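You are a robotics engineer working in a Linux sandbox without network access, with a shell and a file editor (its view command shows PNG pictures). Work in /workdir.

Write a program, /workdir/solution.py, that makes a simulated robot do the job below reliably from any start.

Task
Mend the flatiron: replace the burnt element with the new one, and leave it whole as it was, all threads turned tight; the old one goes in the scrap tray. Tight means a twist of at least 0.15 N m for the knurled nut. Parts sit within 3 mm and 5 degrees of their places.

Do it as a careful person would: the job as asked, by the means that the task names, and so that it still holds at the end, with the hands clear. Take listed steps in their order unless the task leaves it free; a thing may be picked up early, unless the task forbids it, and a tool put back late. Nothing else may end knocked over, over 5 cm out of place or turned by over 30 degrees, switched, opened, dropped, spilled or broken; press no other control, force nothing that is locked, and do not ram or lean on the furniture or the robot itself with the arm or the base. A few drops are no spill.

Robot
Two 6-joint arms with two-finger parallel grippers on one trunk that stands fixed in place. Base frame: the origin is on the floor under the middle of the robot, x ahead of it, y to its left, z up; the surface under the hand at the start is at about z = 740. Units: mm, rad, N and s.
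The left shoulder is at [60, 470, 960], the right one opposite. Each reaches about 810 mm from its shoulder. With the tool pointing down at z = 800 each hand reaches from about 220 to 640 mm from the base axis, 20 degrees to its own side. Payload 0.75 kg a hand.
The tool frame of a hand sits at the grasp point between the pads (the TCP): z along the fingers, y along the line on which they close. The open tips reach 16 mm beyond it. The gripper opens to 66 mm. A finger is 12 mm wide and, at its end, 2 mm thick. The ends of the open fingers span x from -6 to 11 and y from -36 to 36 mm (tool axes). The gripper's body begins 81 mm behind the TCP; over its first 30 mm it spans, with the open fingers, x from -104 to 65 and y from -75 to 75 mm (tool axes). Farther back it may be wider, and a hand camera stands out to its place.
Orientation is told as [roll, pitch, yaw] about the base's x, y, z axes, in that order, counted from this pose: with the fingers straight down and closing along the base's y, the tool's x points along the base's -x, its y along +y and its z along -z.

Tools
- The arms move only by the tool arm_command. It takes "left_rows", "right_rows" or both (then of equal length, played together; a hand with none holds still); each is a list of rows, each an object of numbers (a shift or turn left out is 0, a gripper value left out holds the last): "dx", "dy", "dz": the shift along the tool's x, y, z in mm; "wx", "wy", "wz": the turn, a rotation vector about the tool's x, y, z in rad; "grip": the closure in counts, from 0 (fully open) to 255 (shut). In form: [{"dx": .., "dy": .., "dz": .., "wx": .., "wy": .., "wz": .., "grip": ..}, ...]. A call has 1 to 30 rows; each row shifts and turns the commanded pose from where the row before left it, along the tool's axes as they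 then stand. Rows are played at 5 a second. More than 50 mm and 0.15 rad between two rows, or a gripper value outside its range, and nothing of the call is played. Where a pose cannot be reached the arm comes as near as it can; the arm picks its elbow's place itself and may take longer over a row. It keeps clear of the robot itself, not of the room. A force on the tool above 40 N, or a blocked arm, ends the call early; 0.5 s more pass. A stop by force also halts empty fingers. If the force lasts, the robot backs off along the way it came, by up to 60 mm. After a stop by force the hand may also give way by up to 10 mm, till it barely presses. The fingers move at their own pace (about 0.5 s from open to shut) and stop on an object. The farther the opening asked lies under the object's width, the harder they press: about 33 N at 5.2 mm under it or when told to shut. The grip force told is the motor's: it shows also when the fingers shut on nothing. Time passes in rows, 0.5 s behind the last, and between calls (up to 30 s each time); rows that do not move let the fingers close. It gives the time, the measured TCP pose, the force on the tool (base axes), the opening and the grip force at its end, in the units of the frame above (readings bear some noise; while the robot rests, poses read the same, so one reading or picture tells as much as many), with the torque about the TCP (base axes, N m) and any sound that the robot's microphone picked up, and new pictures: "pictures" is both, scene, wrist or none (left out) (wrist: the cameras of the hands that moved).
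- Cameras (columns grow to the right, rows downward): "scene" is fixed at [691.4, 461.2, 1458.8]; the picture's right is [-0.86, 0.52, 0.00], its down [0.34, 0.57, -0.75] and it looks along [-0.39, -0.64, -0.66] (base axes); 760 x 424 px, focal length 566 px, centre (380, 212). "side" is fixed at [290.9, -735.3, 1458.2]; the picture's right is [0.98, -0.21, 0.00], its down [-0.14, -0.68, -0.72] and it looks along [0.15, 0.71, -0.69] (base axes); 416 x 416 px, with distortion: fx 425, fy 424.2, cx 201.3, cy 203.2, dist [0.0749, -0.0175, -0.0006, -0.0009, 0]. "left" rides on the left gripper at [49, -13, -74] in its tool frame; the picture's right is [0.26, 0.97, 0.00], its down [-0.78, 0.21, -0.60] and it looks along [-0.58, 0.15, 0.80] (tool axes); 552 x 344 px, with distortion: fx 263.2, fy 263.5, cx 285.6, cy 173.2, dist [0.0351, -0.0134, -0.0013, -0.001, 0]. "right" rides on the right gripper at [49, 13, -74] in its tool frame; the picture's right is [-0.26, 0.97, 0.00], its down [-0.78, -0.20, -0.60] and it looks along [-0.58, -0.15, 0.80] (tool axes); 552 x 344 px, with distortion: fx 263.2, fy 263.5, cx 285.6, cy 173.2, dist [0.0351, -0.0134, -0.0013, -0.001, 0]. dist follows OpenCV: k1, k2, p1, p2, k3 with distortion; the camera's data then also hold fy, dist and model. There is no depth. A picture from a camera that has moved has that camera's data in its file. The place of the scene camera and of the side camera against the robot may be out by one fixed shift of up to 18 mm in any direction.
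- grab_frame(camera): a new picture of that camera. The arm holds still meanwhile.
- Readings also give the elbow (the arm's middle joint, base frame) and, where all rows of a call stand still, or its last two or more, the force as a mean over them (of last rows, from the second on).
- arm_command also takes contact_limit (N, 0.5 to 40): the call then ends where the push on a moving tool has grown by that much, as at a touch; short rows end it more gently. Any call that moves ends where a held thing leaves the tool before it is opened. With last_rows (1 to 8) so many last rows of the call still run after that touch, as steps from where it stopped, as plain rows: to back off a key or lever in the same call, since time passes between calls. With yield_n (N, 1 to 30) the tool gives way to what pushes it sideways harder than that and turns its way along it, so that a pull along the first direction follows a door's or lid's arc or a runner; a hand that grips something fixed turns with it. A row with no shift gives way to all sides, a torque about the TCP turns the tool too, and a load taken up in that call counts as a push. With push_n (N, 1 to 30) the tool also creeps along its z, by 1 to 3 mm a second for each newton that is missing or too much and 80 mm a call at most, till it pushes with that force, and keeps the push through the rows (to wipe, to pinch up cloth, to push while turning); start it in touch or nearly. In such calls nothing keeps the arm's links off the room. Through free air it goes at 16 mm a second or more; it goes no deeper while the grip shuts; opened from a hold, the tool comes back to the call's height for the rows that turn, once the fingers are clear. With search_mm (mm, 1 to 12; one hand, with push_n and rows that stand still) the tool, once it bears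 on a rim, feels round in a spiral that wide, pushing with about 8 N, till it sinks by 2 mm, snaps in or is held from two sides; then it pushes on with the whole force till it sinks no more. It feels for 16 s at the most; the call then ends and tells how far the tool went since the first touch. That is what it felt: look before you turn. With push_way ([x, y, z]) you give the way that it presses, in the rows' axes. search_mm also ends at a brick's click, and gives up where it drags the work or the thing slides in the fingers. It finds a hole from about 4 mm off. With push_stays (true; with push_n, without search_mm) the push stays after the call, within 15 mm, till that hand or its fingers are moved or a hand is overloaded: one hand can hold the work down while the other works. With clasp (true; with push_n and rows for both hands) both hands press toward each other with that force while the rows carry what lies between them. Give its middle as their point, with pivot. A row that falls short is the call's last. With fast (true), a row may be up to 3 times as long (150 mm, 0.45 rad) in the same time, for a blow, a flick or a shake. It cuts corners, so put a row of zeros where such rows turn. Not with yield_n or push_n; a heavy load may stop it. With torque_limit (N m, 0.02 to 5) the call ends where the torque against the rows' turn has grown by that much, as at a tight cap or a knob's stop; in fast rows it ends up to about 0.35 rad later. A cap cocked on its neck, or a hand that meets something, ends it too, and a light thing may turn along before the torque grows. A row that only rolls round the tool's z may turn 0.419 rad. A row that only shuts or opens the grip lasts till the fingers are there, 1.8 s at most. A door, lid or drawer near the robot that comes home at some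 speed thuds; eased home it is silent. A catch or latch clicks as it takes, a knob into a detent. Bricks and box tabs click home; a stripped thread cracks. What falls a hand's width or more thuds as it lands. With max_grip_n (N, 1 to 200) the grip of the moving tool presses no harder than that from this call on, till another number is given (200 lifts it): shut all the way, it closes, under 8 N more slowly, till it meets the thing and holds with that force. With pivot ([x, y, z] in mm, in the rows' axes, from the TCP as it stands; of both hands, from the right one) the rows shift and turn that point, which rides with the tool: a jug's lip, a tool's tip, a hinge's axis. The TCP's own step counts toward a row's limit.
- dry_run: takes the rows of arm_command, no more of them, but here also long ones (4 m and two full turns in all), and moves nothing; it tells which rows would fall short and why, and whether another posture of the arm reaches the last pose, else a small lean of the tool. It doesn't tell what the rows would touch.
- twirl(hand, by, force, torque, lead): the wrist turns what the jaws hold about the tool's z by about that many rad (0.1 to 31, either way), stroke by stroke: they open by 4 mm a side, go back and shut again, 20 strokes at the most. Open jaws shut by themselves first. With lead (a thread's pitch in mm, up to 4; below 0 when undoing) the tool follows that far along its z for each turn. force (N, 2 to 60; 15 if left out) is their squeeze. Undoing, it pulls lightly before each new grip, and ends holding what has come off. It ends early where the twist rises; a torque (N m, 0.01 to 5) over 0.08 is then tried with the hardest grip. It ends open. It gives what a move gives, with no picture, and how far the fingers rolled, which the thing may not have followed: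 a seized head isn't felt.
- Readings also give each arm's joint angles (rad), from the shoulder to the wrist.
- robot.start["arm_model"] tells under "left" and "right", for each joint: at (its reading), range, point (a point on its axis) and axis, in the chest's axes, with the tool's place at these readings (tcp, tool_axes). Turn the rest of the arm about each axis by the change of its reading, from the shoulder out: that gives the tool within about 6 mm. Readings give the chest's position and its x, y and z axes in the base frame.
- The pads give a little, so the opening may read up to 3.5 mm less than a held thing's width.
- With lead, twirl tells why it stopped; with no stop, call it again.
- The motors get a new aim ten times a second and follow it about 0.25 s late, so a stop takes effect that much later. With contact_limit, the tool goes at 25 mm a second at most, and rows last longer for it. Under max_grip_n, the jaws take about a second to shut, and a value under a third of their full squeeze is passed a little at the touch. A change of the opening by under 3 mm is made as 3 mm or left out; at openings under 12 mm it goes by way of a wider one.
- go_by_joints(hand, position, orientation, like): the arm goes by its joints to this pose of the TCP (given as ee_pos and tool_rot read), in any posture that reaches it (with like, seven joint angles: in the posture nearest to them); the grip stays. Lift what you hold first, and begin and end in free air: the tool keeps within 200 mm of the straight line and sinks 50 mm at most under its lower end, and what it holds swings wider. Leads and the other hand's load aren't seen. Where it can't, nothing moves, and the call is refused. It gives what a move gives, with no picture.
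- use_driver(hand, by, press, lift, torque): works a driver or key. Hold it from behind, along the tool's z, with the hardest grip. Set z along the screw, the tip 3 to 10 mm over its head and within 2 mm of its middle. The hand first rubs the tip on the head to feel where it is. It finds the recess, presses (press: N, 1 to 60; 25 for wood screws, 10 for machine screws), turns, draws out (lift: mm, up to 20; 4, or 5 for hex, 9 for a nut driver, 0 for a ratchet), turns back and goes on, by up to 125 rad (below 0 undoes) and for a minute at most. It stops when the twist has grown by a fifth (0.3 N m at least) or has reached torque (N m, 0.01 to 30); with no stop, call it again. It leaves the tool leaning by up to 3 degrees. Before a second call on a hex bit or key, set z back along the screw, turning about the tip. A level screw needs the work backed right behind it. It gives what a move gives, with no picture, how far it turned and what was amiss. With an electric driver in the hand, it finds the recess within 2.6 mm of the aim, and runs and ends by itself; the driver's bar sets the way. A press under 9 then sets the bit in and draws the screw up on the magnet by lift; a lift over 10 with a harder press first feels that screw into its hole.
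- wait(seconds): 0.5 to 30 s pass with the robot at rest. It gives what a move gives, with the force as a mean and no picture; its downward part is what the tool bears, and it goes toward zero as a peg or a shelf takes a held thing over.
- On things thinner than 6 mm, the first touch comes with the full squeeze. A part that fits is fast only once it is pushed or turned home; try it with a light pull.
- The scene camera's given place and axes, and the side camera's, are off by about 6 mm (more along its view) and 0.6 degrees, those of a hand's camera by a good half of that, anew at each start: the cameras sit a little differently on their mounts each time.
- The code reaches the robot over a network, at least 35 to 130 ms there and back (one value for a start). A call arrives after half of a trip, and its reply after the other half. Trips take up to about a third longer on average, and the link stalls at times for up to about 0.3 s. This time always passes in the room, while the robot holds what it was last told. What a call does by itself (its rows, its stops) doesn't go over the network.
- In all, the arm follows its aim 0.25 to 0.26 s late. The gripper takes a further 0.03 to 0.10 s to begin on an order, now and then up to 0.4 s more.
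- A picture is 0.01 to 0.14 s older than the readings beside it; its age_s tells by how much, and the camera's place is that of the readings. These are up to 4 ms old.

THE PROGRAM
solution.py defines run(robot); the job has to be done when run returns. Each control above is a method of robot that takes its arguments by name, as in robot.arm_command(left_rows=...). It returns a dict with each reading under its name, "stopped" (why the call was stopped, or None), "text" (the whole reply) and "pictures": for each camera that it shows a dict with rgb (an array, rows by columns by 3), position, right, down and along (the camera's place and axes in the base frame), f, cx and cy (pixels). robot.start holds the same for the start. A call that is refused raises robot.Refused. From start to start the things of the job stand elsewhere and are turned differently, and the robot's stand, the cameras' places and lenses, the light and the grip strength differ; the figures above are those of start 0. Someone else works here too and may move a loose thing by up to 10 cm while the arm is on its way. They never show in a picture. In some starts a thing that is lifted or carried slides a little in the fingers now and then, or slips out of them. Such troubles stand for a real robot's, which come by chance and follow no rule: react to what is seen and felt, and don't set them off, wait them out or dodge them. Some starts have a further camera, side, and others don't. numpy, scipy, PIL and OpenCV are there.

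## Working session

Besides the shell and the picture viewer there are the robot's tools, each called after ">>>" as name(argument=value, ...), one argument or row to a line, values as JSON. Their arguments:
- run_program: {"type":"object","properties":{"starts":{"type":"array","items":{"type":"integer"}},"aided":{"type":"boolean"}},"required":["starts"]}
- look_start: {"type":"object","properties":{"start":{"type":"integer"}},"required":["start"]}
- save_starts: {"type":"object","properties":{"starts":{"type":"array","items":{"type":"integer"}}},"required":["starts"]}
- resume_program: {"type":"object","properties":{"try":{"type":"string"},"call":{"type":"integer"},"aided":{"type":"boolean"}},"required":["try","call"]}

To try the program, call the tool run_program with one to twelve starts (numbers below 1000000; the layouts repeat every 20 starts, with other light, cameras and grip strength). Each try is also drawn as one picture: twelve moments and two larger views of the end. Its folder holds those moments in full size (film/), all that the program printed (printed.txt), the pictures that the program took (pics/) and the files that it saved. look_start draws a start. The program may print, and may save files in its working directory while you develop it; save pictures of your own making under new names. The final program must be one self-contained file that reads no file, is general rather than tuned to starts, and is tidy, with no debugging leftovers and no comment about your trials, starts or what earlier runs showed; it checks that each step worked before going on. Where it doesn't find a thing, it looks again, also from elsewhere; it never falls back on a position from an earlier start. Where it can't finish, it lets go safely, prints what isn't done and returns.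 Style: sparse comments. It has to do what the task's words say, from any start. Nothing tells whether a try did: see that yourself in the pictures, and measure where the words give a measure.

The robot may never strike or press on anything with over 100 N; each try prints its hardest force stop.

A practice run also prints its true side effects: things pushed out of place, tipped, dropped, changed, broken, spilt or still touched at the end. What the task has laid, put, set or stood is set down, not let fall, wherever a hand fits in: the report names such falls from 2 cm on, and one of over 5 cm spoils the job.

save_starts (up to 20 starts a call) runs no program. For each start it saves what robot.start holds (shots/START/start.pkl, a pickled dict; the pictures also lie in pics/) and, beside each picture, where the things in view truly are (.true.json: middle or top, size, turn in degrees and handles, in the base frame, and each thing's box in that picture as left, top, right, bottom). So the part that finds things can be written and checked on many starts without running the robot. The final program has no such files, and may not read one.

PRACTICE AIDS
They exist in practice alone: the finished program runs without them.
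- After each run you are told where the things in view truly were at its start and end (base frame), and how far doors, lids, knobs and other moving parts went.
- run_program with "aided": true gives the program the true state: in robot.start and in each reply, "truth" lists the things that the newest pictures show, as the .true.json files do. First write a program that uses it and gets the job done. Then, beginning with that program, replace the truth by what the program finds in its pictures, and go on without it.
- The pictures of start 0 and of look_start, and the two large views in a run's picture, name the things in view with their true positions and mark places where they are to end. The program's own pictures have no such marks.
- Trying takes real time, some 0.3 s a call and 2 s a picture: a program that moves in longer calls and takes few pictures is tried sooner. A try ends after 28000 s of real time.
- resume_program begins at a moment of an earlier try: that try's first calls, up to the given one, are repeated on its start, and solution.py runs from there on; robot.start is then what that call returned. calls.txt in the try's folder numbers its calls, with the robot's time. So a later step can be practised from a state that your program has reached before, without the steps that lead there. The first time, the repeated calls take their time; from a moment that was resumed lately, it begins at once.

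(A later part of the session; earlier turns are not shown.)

```bash
cd /workdir && sed -n 1060,1400p solution.py
```

```text
RESTING, ASKEW = spread(5, 1.5, 0.3, 4), spread(5, 8, 8, 4)
PROPPED = [frame(4 * UP, rot(tilt)) for tilt in box((0, -0.06, 0.06), (0, -0.04, 0.04), (0,))]
# Offsets that are tried in turn where a part will not go over the studs.
PROBES = ((0, 0), (0, 0), (1.3, 0), (-1.3, 0), (0, 1.3), (0, -1.3), (1.3, 1.3), (-1.3, -1.3), (1.3, -1.3), (-1.3, 1.3))
# How far a part may have sunk and swung between the pads.
SLIDES = list(itertools.product((0, 4, 8), (0, 0.07, -0.07, 0.15, -0.15)))
STROKE, THREAD = 1.2, 6.0
SNUG, TIGHT = 0.085, 0.27  # N m as read, with the wrist's own friction
# Room on the board (x, y, yaw) for the nuts and, beside the iron, for the big parts.
POCKETS = [(x, y, yaw) for x, y in ((154, -120), (-112, -14), (108, -124)) for yaw in LENGTHWISE]
LANE = [(-204, 72, 0), (-135, 72, 0), (-45, 50, 0), (36, 72, 0), (66, 58, -0.45), (96, 46, -0.85)]
EXTRA_TRIP = 0.4


def grasp(grip, heading, pitch):
    """The pose of the hand in the frame of the part."""
    return hand_pose(grip.point, heading, pitch) @ inv(frame(grip.pad))


def arrange(poses):
    for thing, pose in poses.items():
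        thing.pose = pose


def backed(T, distance):
    return T @ frame((0, 0, -distance))


class Job(Bench):
    def __init__(self, robot):
        super().__init__(robot)
        self.seats = {self.old: frame(10 * UP), self.new: frame(10 * UP), self.plate: frame(12 * UP),
                      self.cover: frame(10 * UP), **{nut: frame((x, 0, 42)) for nut, x in zip(self.nuts, STUDS)}}
        self.fitted = set(self.seats) - {self.new}
        self.undone = {nut: 0.0 for nut in self.nuts}  # in turns, of 1 mm each
        self.screwed = set(self.nuts)
        self.parking, self.scrapped = {}, False

    # -------- knowing where things are

    def restack(self, measured):
        """Carries a measurement of one part of the iron over to the others."""
        if measured in self.fitted and measured not in self.nuts:
            T = measured.pose @ inv(self.seats[measured])
            self.sole.pose = flat(*T[:3, 3], yaw_of(T))
        for part in self.fitted - {measured}:
            part.pose = self.sole.pose @ self.seats[part]

    def offset(self, thing):
        """How far its holes lie beside the studs, and how high above its seat."""
        holes = [(0, 0, 0)] if thing in self.nuts else [(x, 0, 0) for x in STUDS]
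        miss = apply(inv(self.sole.pose @ self.seats[thing]) @ thing.pose, holes) - holes
        return np.linalg.norm(miss[:, :2], axis=1).max(), miss[:, 2].max()

    def hunt(self, thing, arm):
        """Likely poses of a thing, as seen from two sides, then from all round, then over the whole board."""
        small = thing in self.nuts
        yaws = [yaw_of(self.sole.pose)] if small else EVERY_WAY
        last, views = self.sole.pose if thing.pose is None else thing.pose, []
        point = np.r_[last[:2, 3], self.floor + 25]
        if thing.pose is not None:
            views += self.look(arm, point, 170 if small else 220, arm.bearing(point) + arm.outward * np.r_[0.6, -0.6])
        if views:
            yield views, lying(views, thing.shape, point, 110, last[2, 3], yaws), RESTING
        for spots, turns in (([point], (-0.7, 0, 0.7)),
                             (apply(self.board.pose, box((-200, 0, 200), (-70, 90), (0,))), (0,))):
            for hand in (arm, self.other(arm)):
                for spot in spots:
                    views += self.look(hand, spot, 300, hand.bearing(spot) + np.array(turns))
            area = np.mean(spots, 0), 200 if small and len(spots) == 1 else 330
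            yield views, [T for dz in (0, 10, 22, -11, 45)
                          for T in lying(views, thing.shape, *area, self.floor + dz, yaws)], ASKEW
            for radius, ways in ((90, yaw_of(last) + np.arange(-0.7, 0.71, 0.07)), (140, EVERY_WAY[::2])):
                if not small:
                    yield views, leaning(views, thing.shape, point, radius, self.floor, ways), ASKEW

    def locate(self, thing, arm):
        score, hints = 0, []
        for views, poses, room in self.hunt(thing, arm):
            score, pose = self.weigh(thing, views, poses + hints, room)
            if score < 0.62:
                score, pose = self.weigh(thing, views, [pose] + [pose @ T for T in PROPPED], ASKEW)
            if score > (0.62 if thing.pose is None or apart(thing.pose, pose)[0] > 5 else 0.5):
                break
            hints.append(pose)
        if score < 0.45:
            raise Trouble(f"the {thing.name} was not found")
        thing.pose = pose
        if thing in self.seats:
            side, height = self.offset(thing)
            (self.fitted.add if side < 7 and height < 10 else self.fitted.discard)(thing)
            self.restack(thing)

    def refit(self, views, free, loose=STEADY, starts=None):
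        """Follows small changes; the first of the things must show well, else all is left as it was."""
        first, results = next(iter(free)), []
        before = {thing: thing.pose for thing in free}
        tries = [(T, WIDE[3:]) for T in starts or [first.pose]] + [(first.pose, WIDE)]
        for k, (start, reaches) in enumerate(tries):
            arrange({**before, first: start})
            for view in views:
                view.nudge = np.zeros(6)
            adjust(views, free, self.scene, reaches, loose=loose)
            score, doubt = first.score * (first.seen > 12), (k > 0) * (0.02 + 7 / max(first.seen, 30))
            results.append((score - doubt, score, {thing: thing.pose for thing in free}))
        _, first.score, poses = max(results, key=lambda result: result[0])
        arrange(poses if first.score > 0.45 else before)
        return first.score > 0.45

    def check_iron(self, arm):
        if not self.refit([self.snap(arm)], {self.cover: STANDING}):
            self.locate(self.cover, arm)
            raise Slip("the iron has moved")
        self.restack(self.cover)

    @staticmethod
    def feel(arm, thing=None):
        thing = thing or arm.load
        if abs(arm.width - thing.shape.grip.width) > 3 or arm.squeeze < 3:
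            raise Slip(f"the {thing.name} is not properly between the fingers")

    def gauge(self, arm, watchers=()):
        """Measures how the load sits in the hand; with the other hand's views, against the sole too."""
        self.feel(arm)
        thing, views = arm.load, [self.snap(arm), *watchers]
        pivot = arm.pose @ frame(apply(arm.hold, thing.shape.grip.point))
        starts = [raised(pivot @ frame(R=rot((0, swing, 0))) @ inv(pivot) @ thing.pose, -dz) for dz, swing in SLIDES]
        room = spread(1.5, 0.7, 1, 0.01) if thing in self.nuts else HELD
        free = {thing: room, self.sole: STANDING} if watchers else {thing: room}
        seen = self.refit(views, free, [STEADY] + [3] * len(watchers), starts)
        arm.hold = inv(arm.pose) @ thing.pose
        self.restack(self.sole)
        return seen

    def inspect(self, arm, watchers=()):
        if not self.gauge(arm, watchers):
            raise Slip(f"the {arm.load.name} has shifted in the hand")

    # -------- choosing arms, grasps and places

    def suits(self, arm, hand, thing):
        if not (arm.reaches(hand) and arm.reaches(raised(hand, 55), arm.STRETCHED + 0.04)):
            return False
        pts = hand_points(thing.shape.grip.opening)
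        return self.sunk(np.r_[apply(hand, pts), apply(backed(hand, 25), pts)], 3, thing) < 0

    @staticmethod
    def strain(arm, thing, heading):
        """A small cost for reaching far and for turning the wrist far."""
        place = thing.pose[:3, 3]
        turn = wrap(yaw_of(thing.pose) + heading - arm.bearing(place))
        return 1e-4 * np.linalg.norm(place - arm.shoulder) + 0.01 * turn ** 2

    def burden(self, arm, hand, thing):
        """A cost for a straight elbow and for a shoulder near its strength; infinite where the hand cannot be."""
        if not self.suits(arm, hand, thing):
            return math.inf
        q = arm.real.ik(hand, arm.resting)
        return max(0, 0.95 - q[2]) + 5 * max(0, arm.moment(q, thing.shape.grip.weight) + 1.3 - arm.STRENGTH) ** 2

    def plan(self, thing, goals):
        """The easiest way to bring the thing to one of the goals: its cost, arm, grasp and goal."""
        grip, best = thing.shape.grip, (math.inf, None, None, None)
        ways = [(pitch + pitch ** 2 + 0.1 * abs(math.sin(turn)) + self.strain(arm, thing, turn), arm, turn, pitch)
                for arm in self.arms for turn in grip.headings for pitch in np.arange(0, 1.1, 0.07)]
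        for lean, arm, *way in sorted(ways, key=lambda way: way[0]):
            G = grasp(grip, *way)
            here = self.burden(arm, thing.pose @ G, thing) if lean < best[0] else math.inf
            for goal in goals if lean + here < best[0] else ():
                cost = lean + max(here, self.burden(arm, goal @ G, thing))
                if cost < best[0]:
                    best = cost, arm, G, goal
        return best

    def free(self, thing, spot, margin):
        pts = apply(spot, thing.shape.footprint + UP)
        on_board = (np.abs(apply(inv(self.board.pose), pts)[:, :2]) < (315 - margin, 155 - margin)).all()
        return on_board and self.sunk(pts, margin, thing) < 0

    def bays(self, thing, holder=None):
        """The free places nearest to those set aside for such things; those that had to shift least come first."""
        spots, wishes = {}, POCKETS if thing in self.nuts else LANE
        for dx, dy in sorted(itertools.product(range(-150, 151, 6), repeat=2), key=np.linalg.norm):
            for k, (x, y, yaw) in enumerate(wishes):
                T = self.board.pose @ flat(x + dx, y + dy, 0, yaw)
                if (k not in spots and self.free(thing, T, 9)
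                        and (holder is None or self.suits(holder, T @ inv(holder.hold), thing))):
                    spots[k] = T
            if len(spots) == len(wishes) or (spots and math.hypot(dx, dy) > 40):
                break
        return list(spots.values())

    def tray_bays(self):
        middle = flat(*self.tray.pose[:2, 3], self.floor + 4, yaw_of(self.tray.pose))
        return [middle @ flat(0, 0, 0, yaw) @ frame((-10, 0, 0)) for yaw in LENGTHWISE]

    def in_tray(self, pose):
        return (np.abs((inv(self.tray.pose) @ pose)[:2, 3]) < (60, 30)).all()

    def imagine(self, thing, spots):
        """Supposes the thing at each spot to which it can be brought, and gives the cost of that."""
        before = thing.pose
        for cost, spot in [(self.plan(thing, [spot])[0], spot) for spot in spots]:
            if cost < math.inf:
                thing.pose = spot
                yield cost
        thing.pose = before

    def route(self, thing, goals):
        """The cost of reaching the goals, and the stop on the way, if the other arm has to go on from there."""
        best = self.plan(thing, goals)[0], None
        if best[0] == math.inf:
            for first in self.imagine(thing, self.bays(thing)):
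                best = min(best, (first + self.plan(thing, goals)[0] + EXTRA_TRIP, thing.pose), key=lambda way: way[0])
        return best

    def last_trip(self):
        """The cost of scrapping the burnt element late, which it takes where the plate waits in the tray."""
        if not self.in_tray(self.plate.pose):
            return 0
        before = {part: part.pose for part in (self.cover, self.plate, self.new)}
        arrange({part: self.sole.pose @ self.seats[part] for part in before})
        cost = self.route(self.old, self.tray_bays())[0] + EXTRA_TRIP
        arrange(before)
        return cost

    def allot(self, parts, limit):
        """The least cost, under the limit, of laying the parts aside, and the places for that."""
        if not parts:
            return self.last_trip(), {}
        part, best = parts[0], (math.inf, {})
        if part is self.old and not self.in_tray(self.plate.pose):
            spots = self.tray_bays()
        else:
            spots = self.bays(part) + self.tray_bays() * (part is self.plate)
        for cost in self.imagine(part, spots):
            rest, places = self.allot(parts[1:], limit - cost) if cost < limit else best
            if cost + rest < limit:
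                limit = cost + rest
                best = limit, {part: part.pose, **places}
        return best

    def share_lane(self, first):
        """Chooses where this part and those under it wait."""
        parts = [self.cover, self.plate, self.old]
        self.parking.update(self.allot(parts[parts.index(first):], math.inf)[1])

    def places(self, part):
        """Where a part is to wait; the choice is made anew if that place can no longer be used."""
        spot = self.parking[part]
        if not ((self.in_tray(spot) or self.free(part, spot, 4)) and self.plan(part, [spot])[1]):
            self.share_lane(part)
        return self.tray_bays() if self.in_tray(self.parking[part]) else [self.parking[part]]

    # -------- handling

    def approach(self, arm, thing, G):
        """Brings the open fingers round the thing, and checks on the way that it is still there."""
        self.make_way(arm)
        self.travel(arm, backed(thing.pose @ G, 45))
        arm.grip(thing.shape.grip.opening)
        if not self.refit([self.snap(arm)], {thing: spread(2, 0.3, 0.1, 0.7)}):
            before = thing.pose
            self.locate(thing, arm)
            if apart(before, thing.pose) @ np.r_[1, 50] > 4:
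                raise Slip(f"the {thing.name} has moved")
            self.make_way(arm)
            self.travel(arm, backed(thing.pose @ G, 45))
            arm.grip(thing.shape.grip.opening)
        self.restack(thing)
        arm.settle(backed(thing.pose @ G, 26), 1.0, 3.0, 3)
        arm.move(backed(thing.pose @ G, 6), 8)
        arm.settle(thing.pose @ G, 1.2, 1.3, 3)

    def clasp(self, arm, thing):
        arm.grip(0)
        hold = inv(arm.pose) @ thing.pose
        self.feel(arm, thing)
        arm.load, arm.hold = thing, shifted(hold, (0, -apply(hold, thing.shape.grip.point)[1], 0))

    def lift(self, arm):
        """Raises the load; off the studs in stages, so that a jammed part does not take the iron along."""
        thing, low = arm.load, arm.pose
        if thing in self.fitted:
            rise = self.sole.pose[2, 3] + STUD_TOP + 12 - thing.pose[2, 3]
            for height in np.linspace(0, rise, 2 + int(max(rise, 0) / 16))[1:]:
                for step, stir in ((8, 0), (1, 2)):
                    arm.move(raised(low, height), step, False, stir)
                    if arm.pose[2, 3] > low[2, 3] + height - 9:
                        break
                else:
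                    raise Slip(f"the {thing.name} jams on the studs")
            self.fitted.remove(thing)
        else:
            arm.move(raised(low, 25), 8)
        self.gauge(arm)

    def release(self, arm):
        thing, arm.load = arm.load, None
        arm.grip(thing.shape.grip.opening if thing else 40)
        arm.move(arm.eased(backed(arm.pose, 45)), 12)

    def leave(self, arm, goal, within):
        """Lets go of the load, and sees that it stays at the goal."""
        thing = arm.load
        self.release(arm)
        thing.pose = goal
        if not self.refit([self.snap(arm)], {thing: spread(2, 0.3, 0.1, 1)}):
            self.locate(thing, arm)
        if apart(thing.pose, goal)[0] > within:
            raise Slip(f"the {thing.name} does not lie where it was put")

    def set_down(self, arm, goal):
        thing = arm.load
        over = lambda height: arm.eased(raised(goal, height) @ inv(arm.hold))
        self.travel(arm, over(35))
        if self.in_tray(goal):
            if not self.refit([self.snap(arm)], {self.tray: spread(3, 0.3, 0.1, 1)}):
                self.locate(self.tray, arm)
            goal = min(self.tray_bays(), key=lambda T: apart(T, goal)[1])
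            self.travel(arm, over(35))
        self.gauge(arm)
        arm.settle(over(9), 1.5, 2.5, 3)
        arm.move(over(-4), 4, free=False)
        self.feel(arm)
        if thing.pose[2, 3] > goal[2, 3] + 10:
            raise Slip(f"something lies under the {thing.name}")
        self.leave(arm, goal, 15)

    def put_aside(self, arm):
        """Sets the load down where this hand can take it again."""
        thing, spot = arm.load, self.parking.get(arm.load)
        cost = lambda T: self.burden(arm, T @ inv(arm.hold), thing) + apart(T, thing.pose) @ np.r_[0.002, 0.2]
        if spot is None or cost(spot) == math.inf:
            below = raised(thing.pose, self.sunk(apply(thing.pose, thing.shape.footprint), 0, thing))
            spot = min(self.bays(thing, arm), key=cost, default=below)
        self.set_down(arm, spot)

    def watch(self, arm):
        """Pictures from two sides by the other hand, from as near to the studs as the hands allow."""
        eye, views = self.other(arm), []
```

```bash
cd /workdir && sed -n 1400,1702p solution.py
```

```text
        eye, views = self.other(arm), []
        held = spatial.cKDTree(np.concatenate([apply(raised(arm.pose, dz), hand_points(30)) for dz in (20, -20, -55)]))
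        middle = apply(self.sole.pose, (10, 0, 40))
        point = middle + unit(level(eye.shoulder - middle, 0)) * 20
        for side in (0.55, -0.55):
            poses = (eye.eased(self.viewpoint(eye, point, distance, eye.bearing(point) + side * eye.outward, 0.4))
                     for distance in range(190, 400, 10))
            for pose in poses:
                pts = apply(pose, hand_points(66))
                if held.query(pts)[0].min() > 50 and self.sunk(pts, 20) < -20 and eye.reaches(pose):
                    eye.move(pose) if eye.pose[2, 3] < self.floor + 200 else self.travel(eye, pose)
                    if eye.width < 60:
                        eye.grip(66)
                    views.append(self.snap(eye))
                    break
        if not views:
            raise Trouble("the iron cannot be watched")
        return views

    def thread(self, arm, goal, marks):
        """Lines the load's holes up over the tips of the studs, which they meet at goal, and feels them in."""
        over = raised(goal, 5) @ inv(arm.hold)
        arm.settle(over, 1.2, 2.2, 3)
        arm.trim(over, apply(arm.hold, marks))
        low = raised(arm.pose, goal[2, 3] - 6.5 - arm.load.pose[2, 3])
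        for step, stir in ((2, 0), (0.25, 2.5)):
            arm.move(low, step, False, stir)
            if arm.load.pose[2, 3] < goal[2, 3] - 3.5:
                return True
        return False

    def seat(self, arm, goal):
        """Lowers a part over both studs, watched by the other hand."""
        thing, eye = arm.load, self.other(arm)
        foot, sleeve = self.seats[thing][2, 3], 8 * (thing is self.cover)
        place = lambda z, probe=(0, 0): self.sole.pose @ frame((*probe, z))
        self.travel(arm, place(STUD_TOP + 12) @ inv(arm.hold))
        for probe in PROBES:
            self.inspect(arm, self.watch(arm))
            if self.thread(arm, place(STUD_TOP - sleeve, probe), [(x, 0, sleeve) for x in STUDS]):
                arm.move(raised(arm.pose, -7), 3, free=False)
                self.inspect(arm, [self.snap(eye)])
                side, height = self.offset(thing)
                if side < 4.5 and foot + height < STUD_TOP - sleeve - 5:
                    break
            arm.move(raised(arm.pose, place(STUD_TOP + 10)[2, 3] - thing.pose[2, 3]), 5)
        else:
            raise Slip(f"the {thing.name} will not go over the studs")
        arm.move(place(foot - 4) @ inv(arm.hold), 5, free=False)
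        self.release(arm)
        thing.pose = place(foot)
        views = [self.snap(arm), self.snap(eye)]
        free = {thing: spread(2, 4, 2, 1), **({} if thing is self.cover else {self.sole: STANDING})}
        seen = self.refit(views, free, (STEADY, 3))
        side, height = self.offset(thing)
        if not seen or side > 6 or height > 3.5:
            raise Slip(f"the {thing.name} does not lie on its seat")
        self.fitted.add(thing)
        self.restack(thing if thing is self.cover else self.sole)

    def put_on(self, arm, goal):
        """Sets a nut over the tip of its stud."""
        nut, seat = arm.load, inv(self.sole.pose) @ goal
        place = lambda z, probe=(0, 0): self.sole.pose @ shifted(seat, (*probe, z - seat[2, 3]))
        for probe in PROBES:
            self.travel(arm, place(STUD_TOP + 30) @ inv(arm.hold))
            self.inspect(arm)
            self.check_iron(arm)
            arm.move(place(STUD_TOP + 12, probe) @ inv(arm.hold), 6)
            if self.thread(arm, place(STUD_TOP, probe), [(0, 0, 0)]):
                arm.move(raised(arm.pose, -4), 2, free=False)
                self.feel(arm)
                self.undone[nut] = THREAD
                self.leave(arm, self.nut_place(nut), 6)
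                self.fitted.add(nut)
                return
        raise Slip(f"the {nut.name} will not go over its stud")

    def recover(self):
        """Puts down what a hand still holds and draws the hands back."""
        for arm in self.arms:
            for _ in range(3):
                with contextlib.suppress(Slip):
                    if arm.load:
                        arm.send([{}, {}])
                        if arm.load not in self.fitted:
                            self.put_aside(arm)
                        elif arm.load not in self.nuts:
                            arm.move(self.sole.pose @ self.seats[arm.load] @ inv(arm.hold), 5, free=False)
                    break
            if arm.load or arm.pose[2, 3] < self.floor + CRUISE - 10:
                self.release(arm)

    def carry(self, thing, goals, put):
        _, arm, G, goal = self.plan(thing, goals)
        if arm is None:
            raise Trouble(f"neither arm can handle the {thing.name} where it lies")
        self.approach(arm, thing, G)
        self.clasp(arm, thing)
        self.lift(arm)
        put(arm, goal)

    def transfer(self, thing, goals, put):
        """Takes a thing from wherever it is to one of goals()."""
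        nearest = min(self.arms, key=lambda arm: np.linalg.norm(arm.shoulder - thing.pose[:3, 3]))
        self.locate(thing, self.plan(thing, goals())[1] or nearest)
        stop = self.route(thing, goals())[1]
        if stop is not None:
            self.carry(thing, [stop], self.set_down)
            self.locate(thing, self.plan(thing, goals())[1] or nearest)
        self.carry(thing, goals(), put)

    # -------- threads

    def nut_place(self, nut):
        return raised(self.sole.pose @ self.seats[nut], np.clip(self.undone[nut], 0, THREAD))

    def over_nut(self, nut):
        """Brings an upright hand round a nut on its stud, and gives the arm and its grasp."""
        nut.pose = self.nut_place(nut)
        ways = [(5 * pitch + self.strain(arm, nut, heading), arm, grasp(BY_KNURL, heading, pitch))
                for pitch in (0, 0.03, 0.06) for arm in self.arms for heading in LENGTHWISE]
        for _, arm, G in sorted(ways, key=lambda way: way[0]):
            if all(arm.reaches(nut.pose @ G @ flat(0, 0, 0, side * STROKE / 2)) for side in (-1, 1)):
                self.locate(self.cover, arm)
                self.travel(arm, backed(self.nut_place(nut) @ G, 45))
                self.descend(arm, nut, G)
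                return arm, G
        raise Trouble(f"neither arm reaches the {nut.name}")

    def descend(self, arm, nut, G):
        arm.grip(BY_KNURL.opening)
        self.check_iron(arm)
        for distance in (22, 6):
            arm.move(backed(self.nut_place(nut) @ G, distance), 8)
        self.centre(arm, nut, G)

    def centred(self, arm, nut, G):
        miss = (arm.pose - self.nut_place(nut) @ G)[:3, 3]
        return np.hypot(*miss[:2]) < 1.8 and abs(miss[2]) < 2.5

    def centre(self, arm, nut, G):
        for _ in range(3):
            arm.settle(self.nut_place(nut) @ G, 0.8, 1.3, 3)
            arm.relax()
            if self.centred(arm, nut, G):
                break

    def strokes(self, arm, nut, G, way, width):
        """Turns the nut by about half a turn, way 1 doing it up, and gives the twist that it ends with."""
        if not self.centred(arm, nut, G):
            arm.grip(30)
            self.centre(arm, nut, G)
        rows = []
        for back, turn in ((0.5, 1), (1, 1), (1, 1), (1, 0.5)):
            rows += [jaws(28)] + arm.roll(-way * back * STROKE) + [jaws(width)] + arm.roll(way * turn * STROKE)
        arm.send(rows)
        self.feel(arm, nut)
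        self.undone[nut] -= way * 0.5
        return way * arm.torque[2]

    def pull_tight(self, arm, nut, G):
        """One slow stroke with the hardest grip and the middle of the pads; tells whether the twist rose enough."""
        self.release(arm)
        self.descend(arm, nut, G @ frame((-2, 0, 0)))
        arm.send(arm.roll(-0.45) + [{}, jaws(0), {}])
        twists, tight = [0.0], False
        while not tight and len(twists) < 8 and arm.width > BY_KNURL.width - 2:
            arm.send(arm.roll(0.11) + [{}, {}])
            twists.append(arm.torque[2])
            tight = twists[-1] > TIGHT or min(twists[-2:]) > TIGHT - 0.04
        arm.grip(30)
        self.centre(arm, nut, G)
        return tight

    def comes_off(self, arm, nut):
        """Tries a light pull; a nut that is still on its thread is let go again."""
        nut.pose = self.nut_place(nut)
        self.clasp(arm, nut)
        low = arm.pose
        for height in (10, 13):
            arm.move(raised(low, height), 4, free=False)
            if arm.force[2] < -8:
                break
            if arm.pose[2, 3] - low[2, 3] > 7.5:
                return True
        arm.move(low, 5, free=False)
        arm.load = None
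        arm.grip(30)
        return False

    def unscrew(self, nut):
        """Undoes a nut till it comes off, and lays it aside."""
        if nut not in self.screwed:
            return self.transfer(nut, partial(self.bays, nut), self.set_down)
        arm, G = self.over_nut(nut)
        for extra in range(1, 6):
            while self.undone[nut] < THREAD + extra - 0.5:
                self.strokes(arm, nut, G, -1, 14 if self.undone[nut] < 0.5 else 17)
            if self.comes_off(arm, nut):
                self.screwed.remove(nut)
                self.lift(arm)
                return self.put_aside(arm)
        raise Trouble(f"the {nut.name} does not come off")

    def screw(self, nut):
        """Puts a nut on its stud and turns it till it is tight."""
        if nut not in self.fitted:
            seat = lambda yaw: self.sole.pose @ self.seats[nut] @ flat(0, 0, 0, yaw)
            self.transfer(nut, lambda: [seat(yaw) for yaw in ROUND[::3]], self.put_on)
        arm, G = self.over_nut(nut)
        while self.undone[nut] > -6:
            snug = self.strokes(arm, nut, G, 1, 17) > SNUG or self.undone[nut] < 0
            if snug and self.pull_tight(arm, nut, G):
                self.screwed.add(nut)
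                self.release(arm)
                if self.undone[nut] > 2.5:
                    self.unscrew(nut)
                    raise Slip(f"the {nut.name} bound before it was down")
                self.undone[nut] = 0
                return
        raise Trouble(f"the {nut.name} does not turn tight")

    # -------- the steps

    def find(self):
        for aside, distance in (((0, 0), 320), ((50, -50), 370), ((-40, 60), 370)):
            try:
                self.survey(aside, distance)
                break
            except Trouble as trouble:
                print(f"{trouble}; looking again from elsewhere")
        else:
            raise Trouble("the iron and its board were not found")
        self.restack(self.cover)
        for thing in (self.new, self.tray):
            if thing.pose is None:
                self.locate(thing, self.arms[0])
        self.share_lane(self.cover)
        if not self.parking:
            raise Trouble("there is no room for the parts within reach")
        self.parking[self.new] = self.new.pose

    def fit(self, part):
        self.transfer(part, lambda: [self.sole.pose @ self.seats[part]], self.seat)

    def park(self, part):
        self.transfer(part, partial(self.places, part), self.set_down)

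    def scrap(self):
        """Puts the burnt element in the tray, or beside the iron while the plate lies in the tray."""
        if self.in_tray(self.plate.pose):
            self.park(self.old)
        elif not self.scrapped:
            self.transfer(self.old, self.tray_bays, self.set_down)
            self.scrapped = True

    def stand_clear(self):
        for arm in self.arms:
            self.travel(arm, arm.rest)

    def steps(self):
        return [("find the things", self.find),
                *((f"unscrew the {nut.name}", partial(self.unscrew, nut)) for nut in self.nuts),
                ("take off the cover", partial(self.park, self.cover)),
                ("take off the pressure plate", partial(self.park, self.plate)),
                ("take out the burnt element", self.scrap),
                ("fit the new element", partial(self.fit, self.new)),
                ("put back the pressure plate", partial(self.fit, self.plate)),
                ("put back the cover", partial(self.fit, self.cover)),
                ("leave the burnt element in the scrap tray", self.scrap),
                *((f"tighten the {nut.name}", partial(self.screw, nut)) for nut in self.nuts),
                ("draw the hands back", self.stand_clear)]

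    def persist(self, step):
        """Does a step, and begins it again after a slip."""
        for _ in range(7):
            try:
                return step()
            except Slip as slip:
                print(f"{slip}; trying again")
                with contextlib.suppress(Slip):
                    self.recover()
        raise Trouble("a step went wrong again and again")

    def give_up(self):
        """Lets go of everything as gently as can still be done."""
        for step in (self.recover, *(partial(arm.grip, 45) for arm in self.arms), self.stand_clear):
                step()


def run(robot):
    job = Job(robot)
    steps = job.steps()
    for k, (_, step) in enumerate(steps):
        try:
            job.persist(step)
        except Exception as trouble:
            job.give_up()
            print(f"Gave up: {trouble}. Not done: {'; '.join(text for text, _ in steps[k:])}.")
            return
    print("The flatiron is mended.")
```

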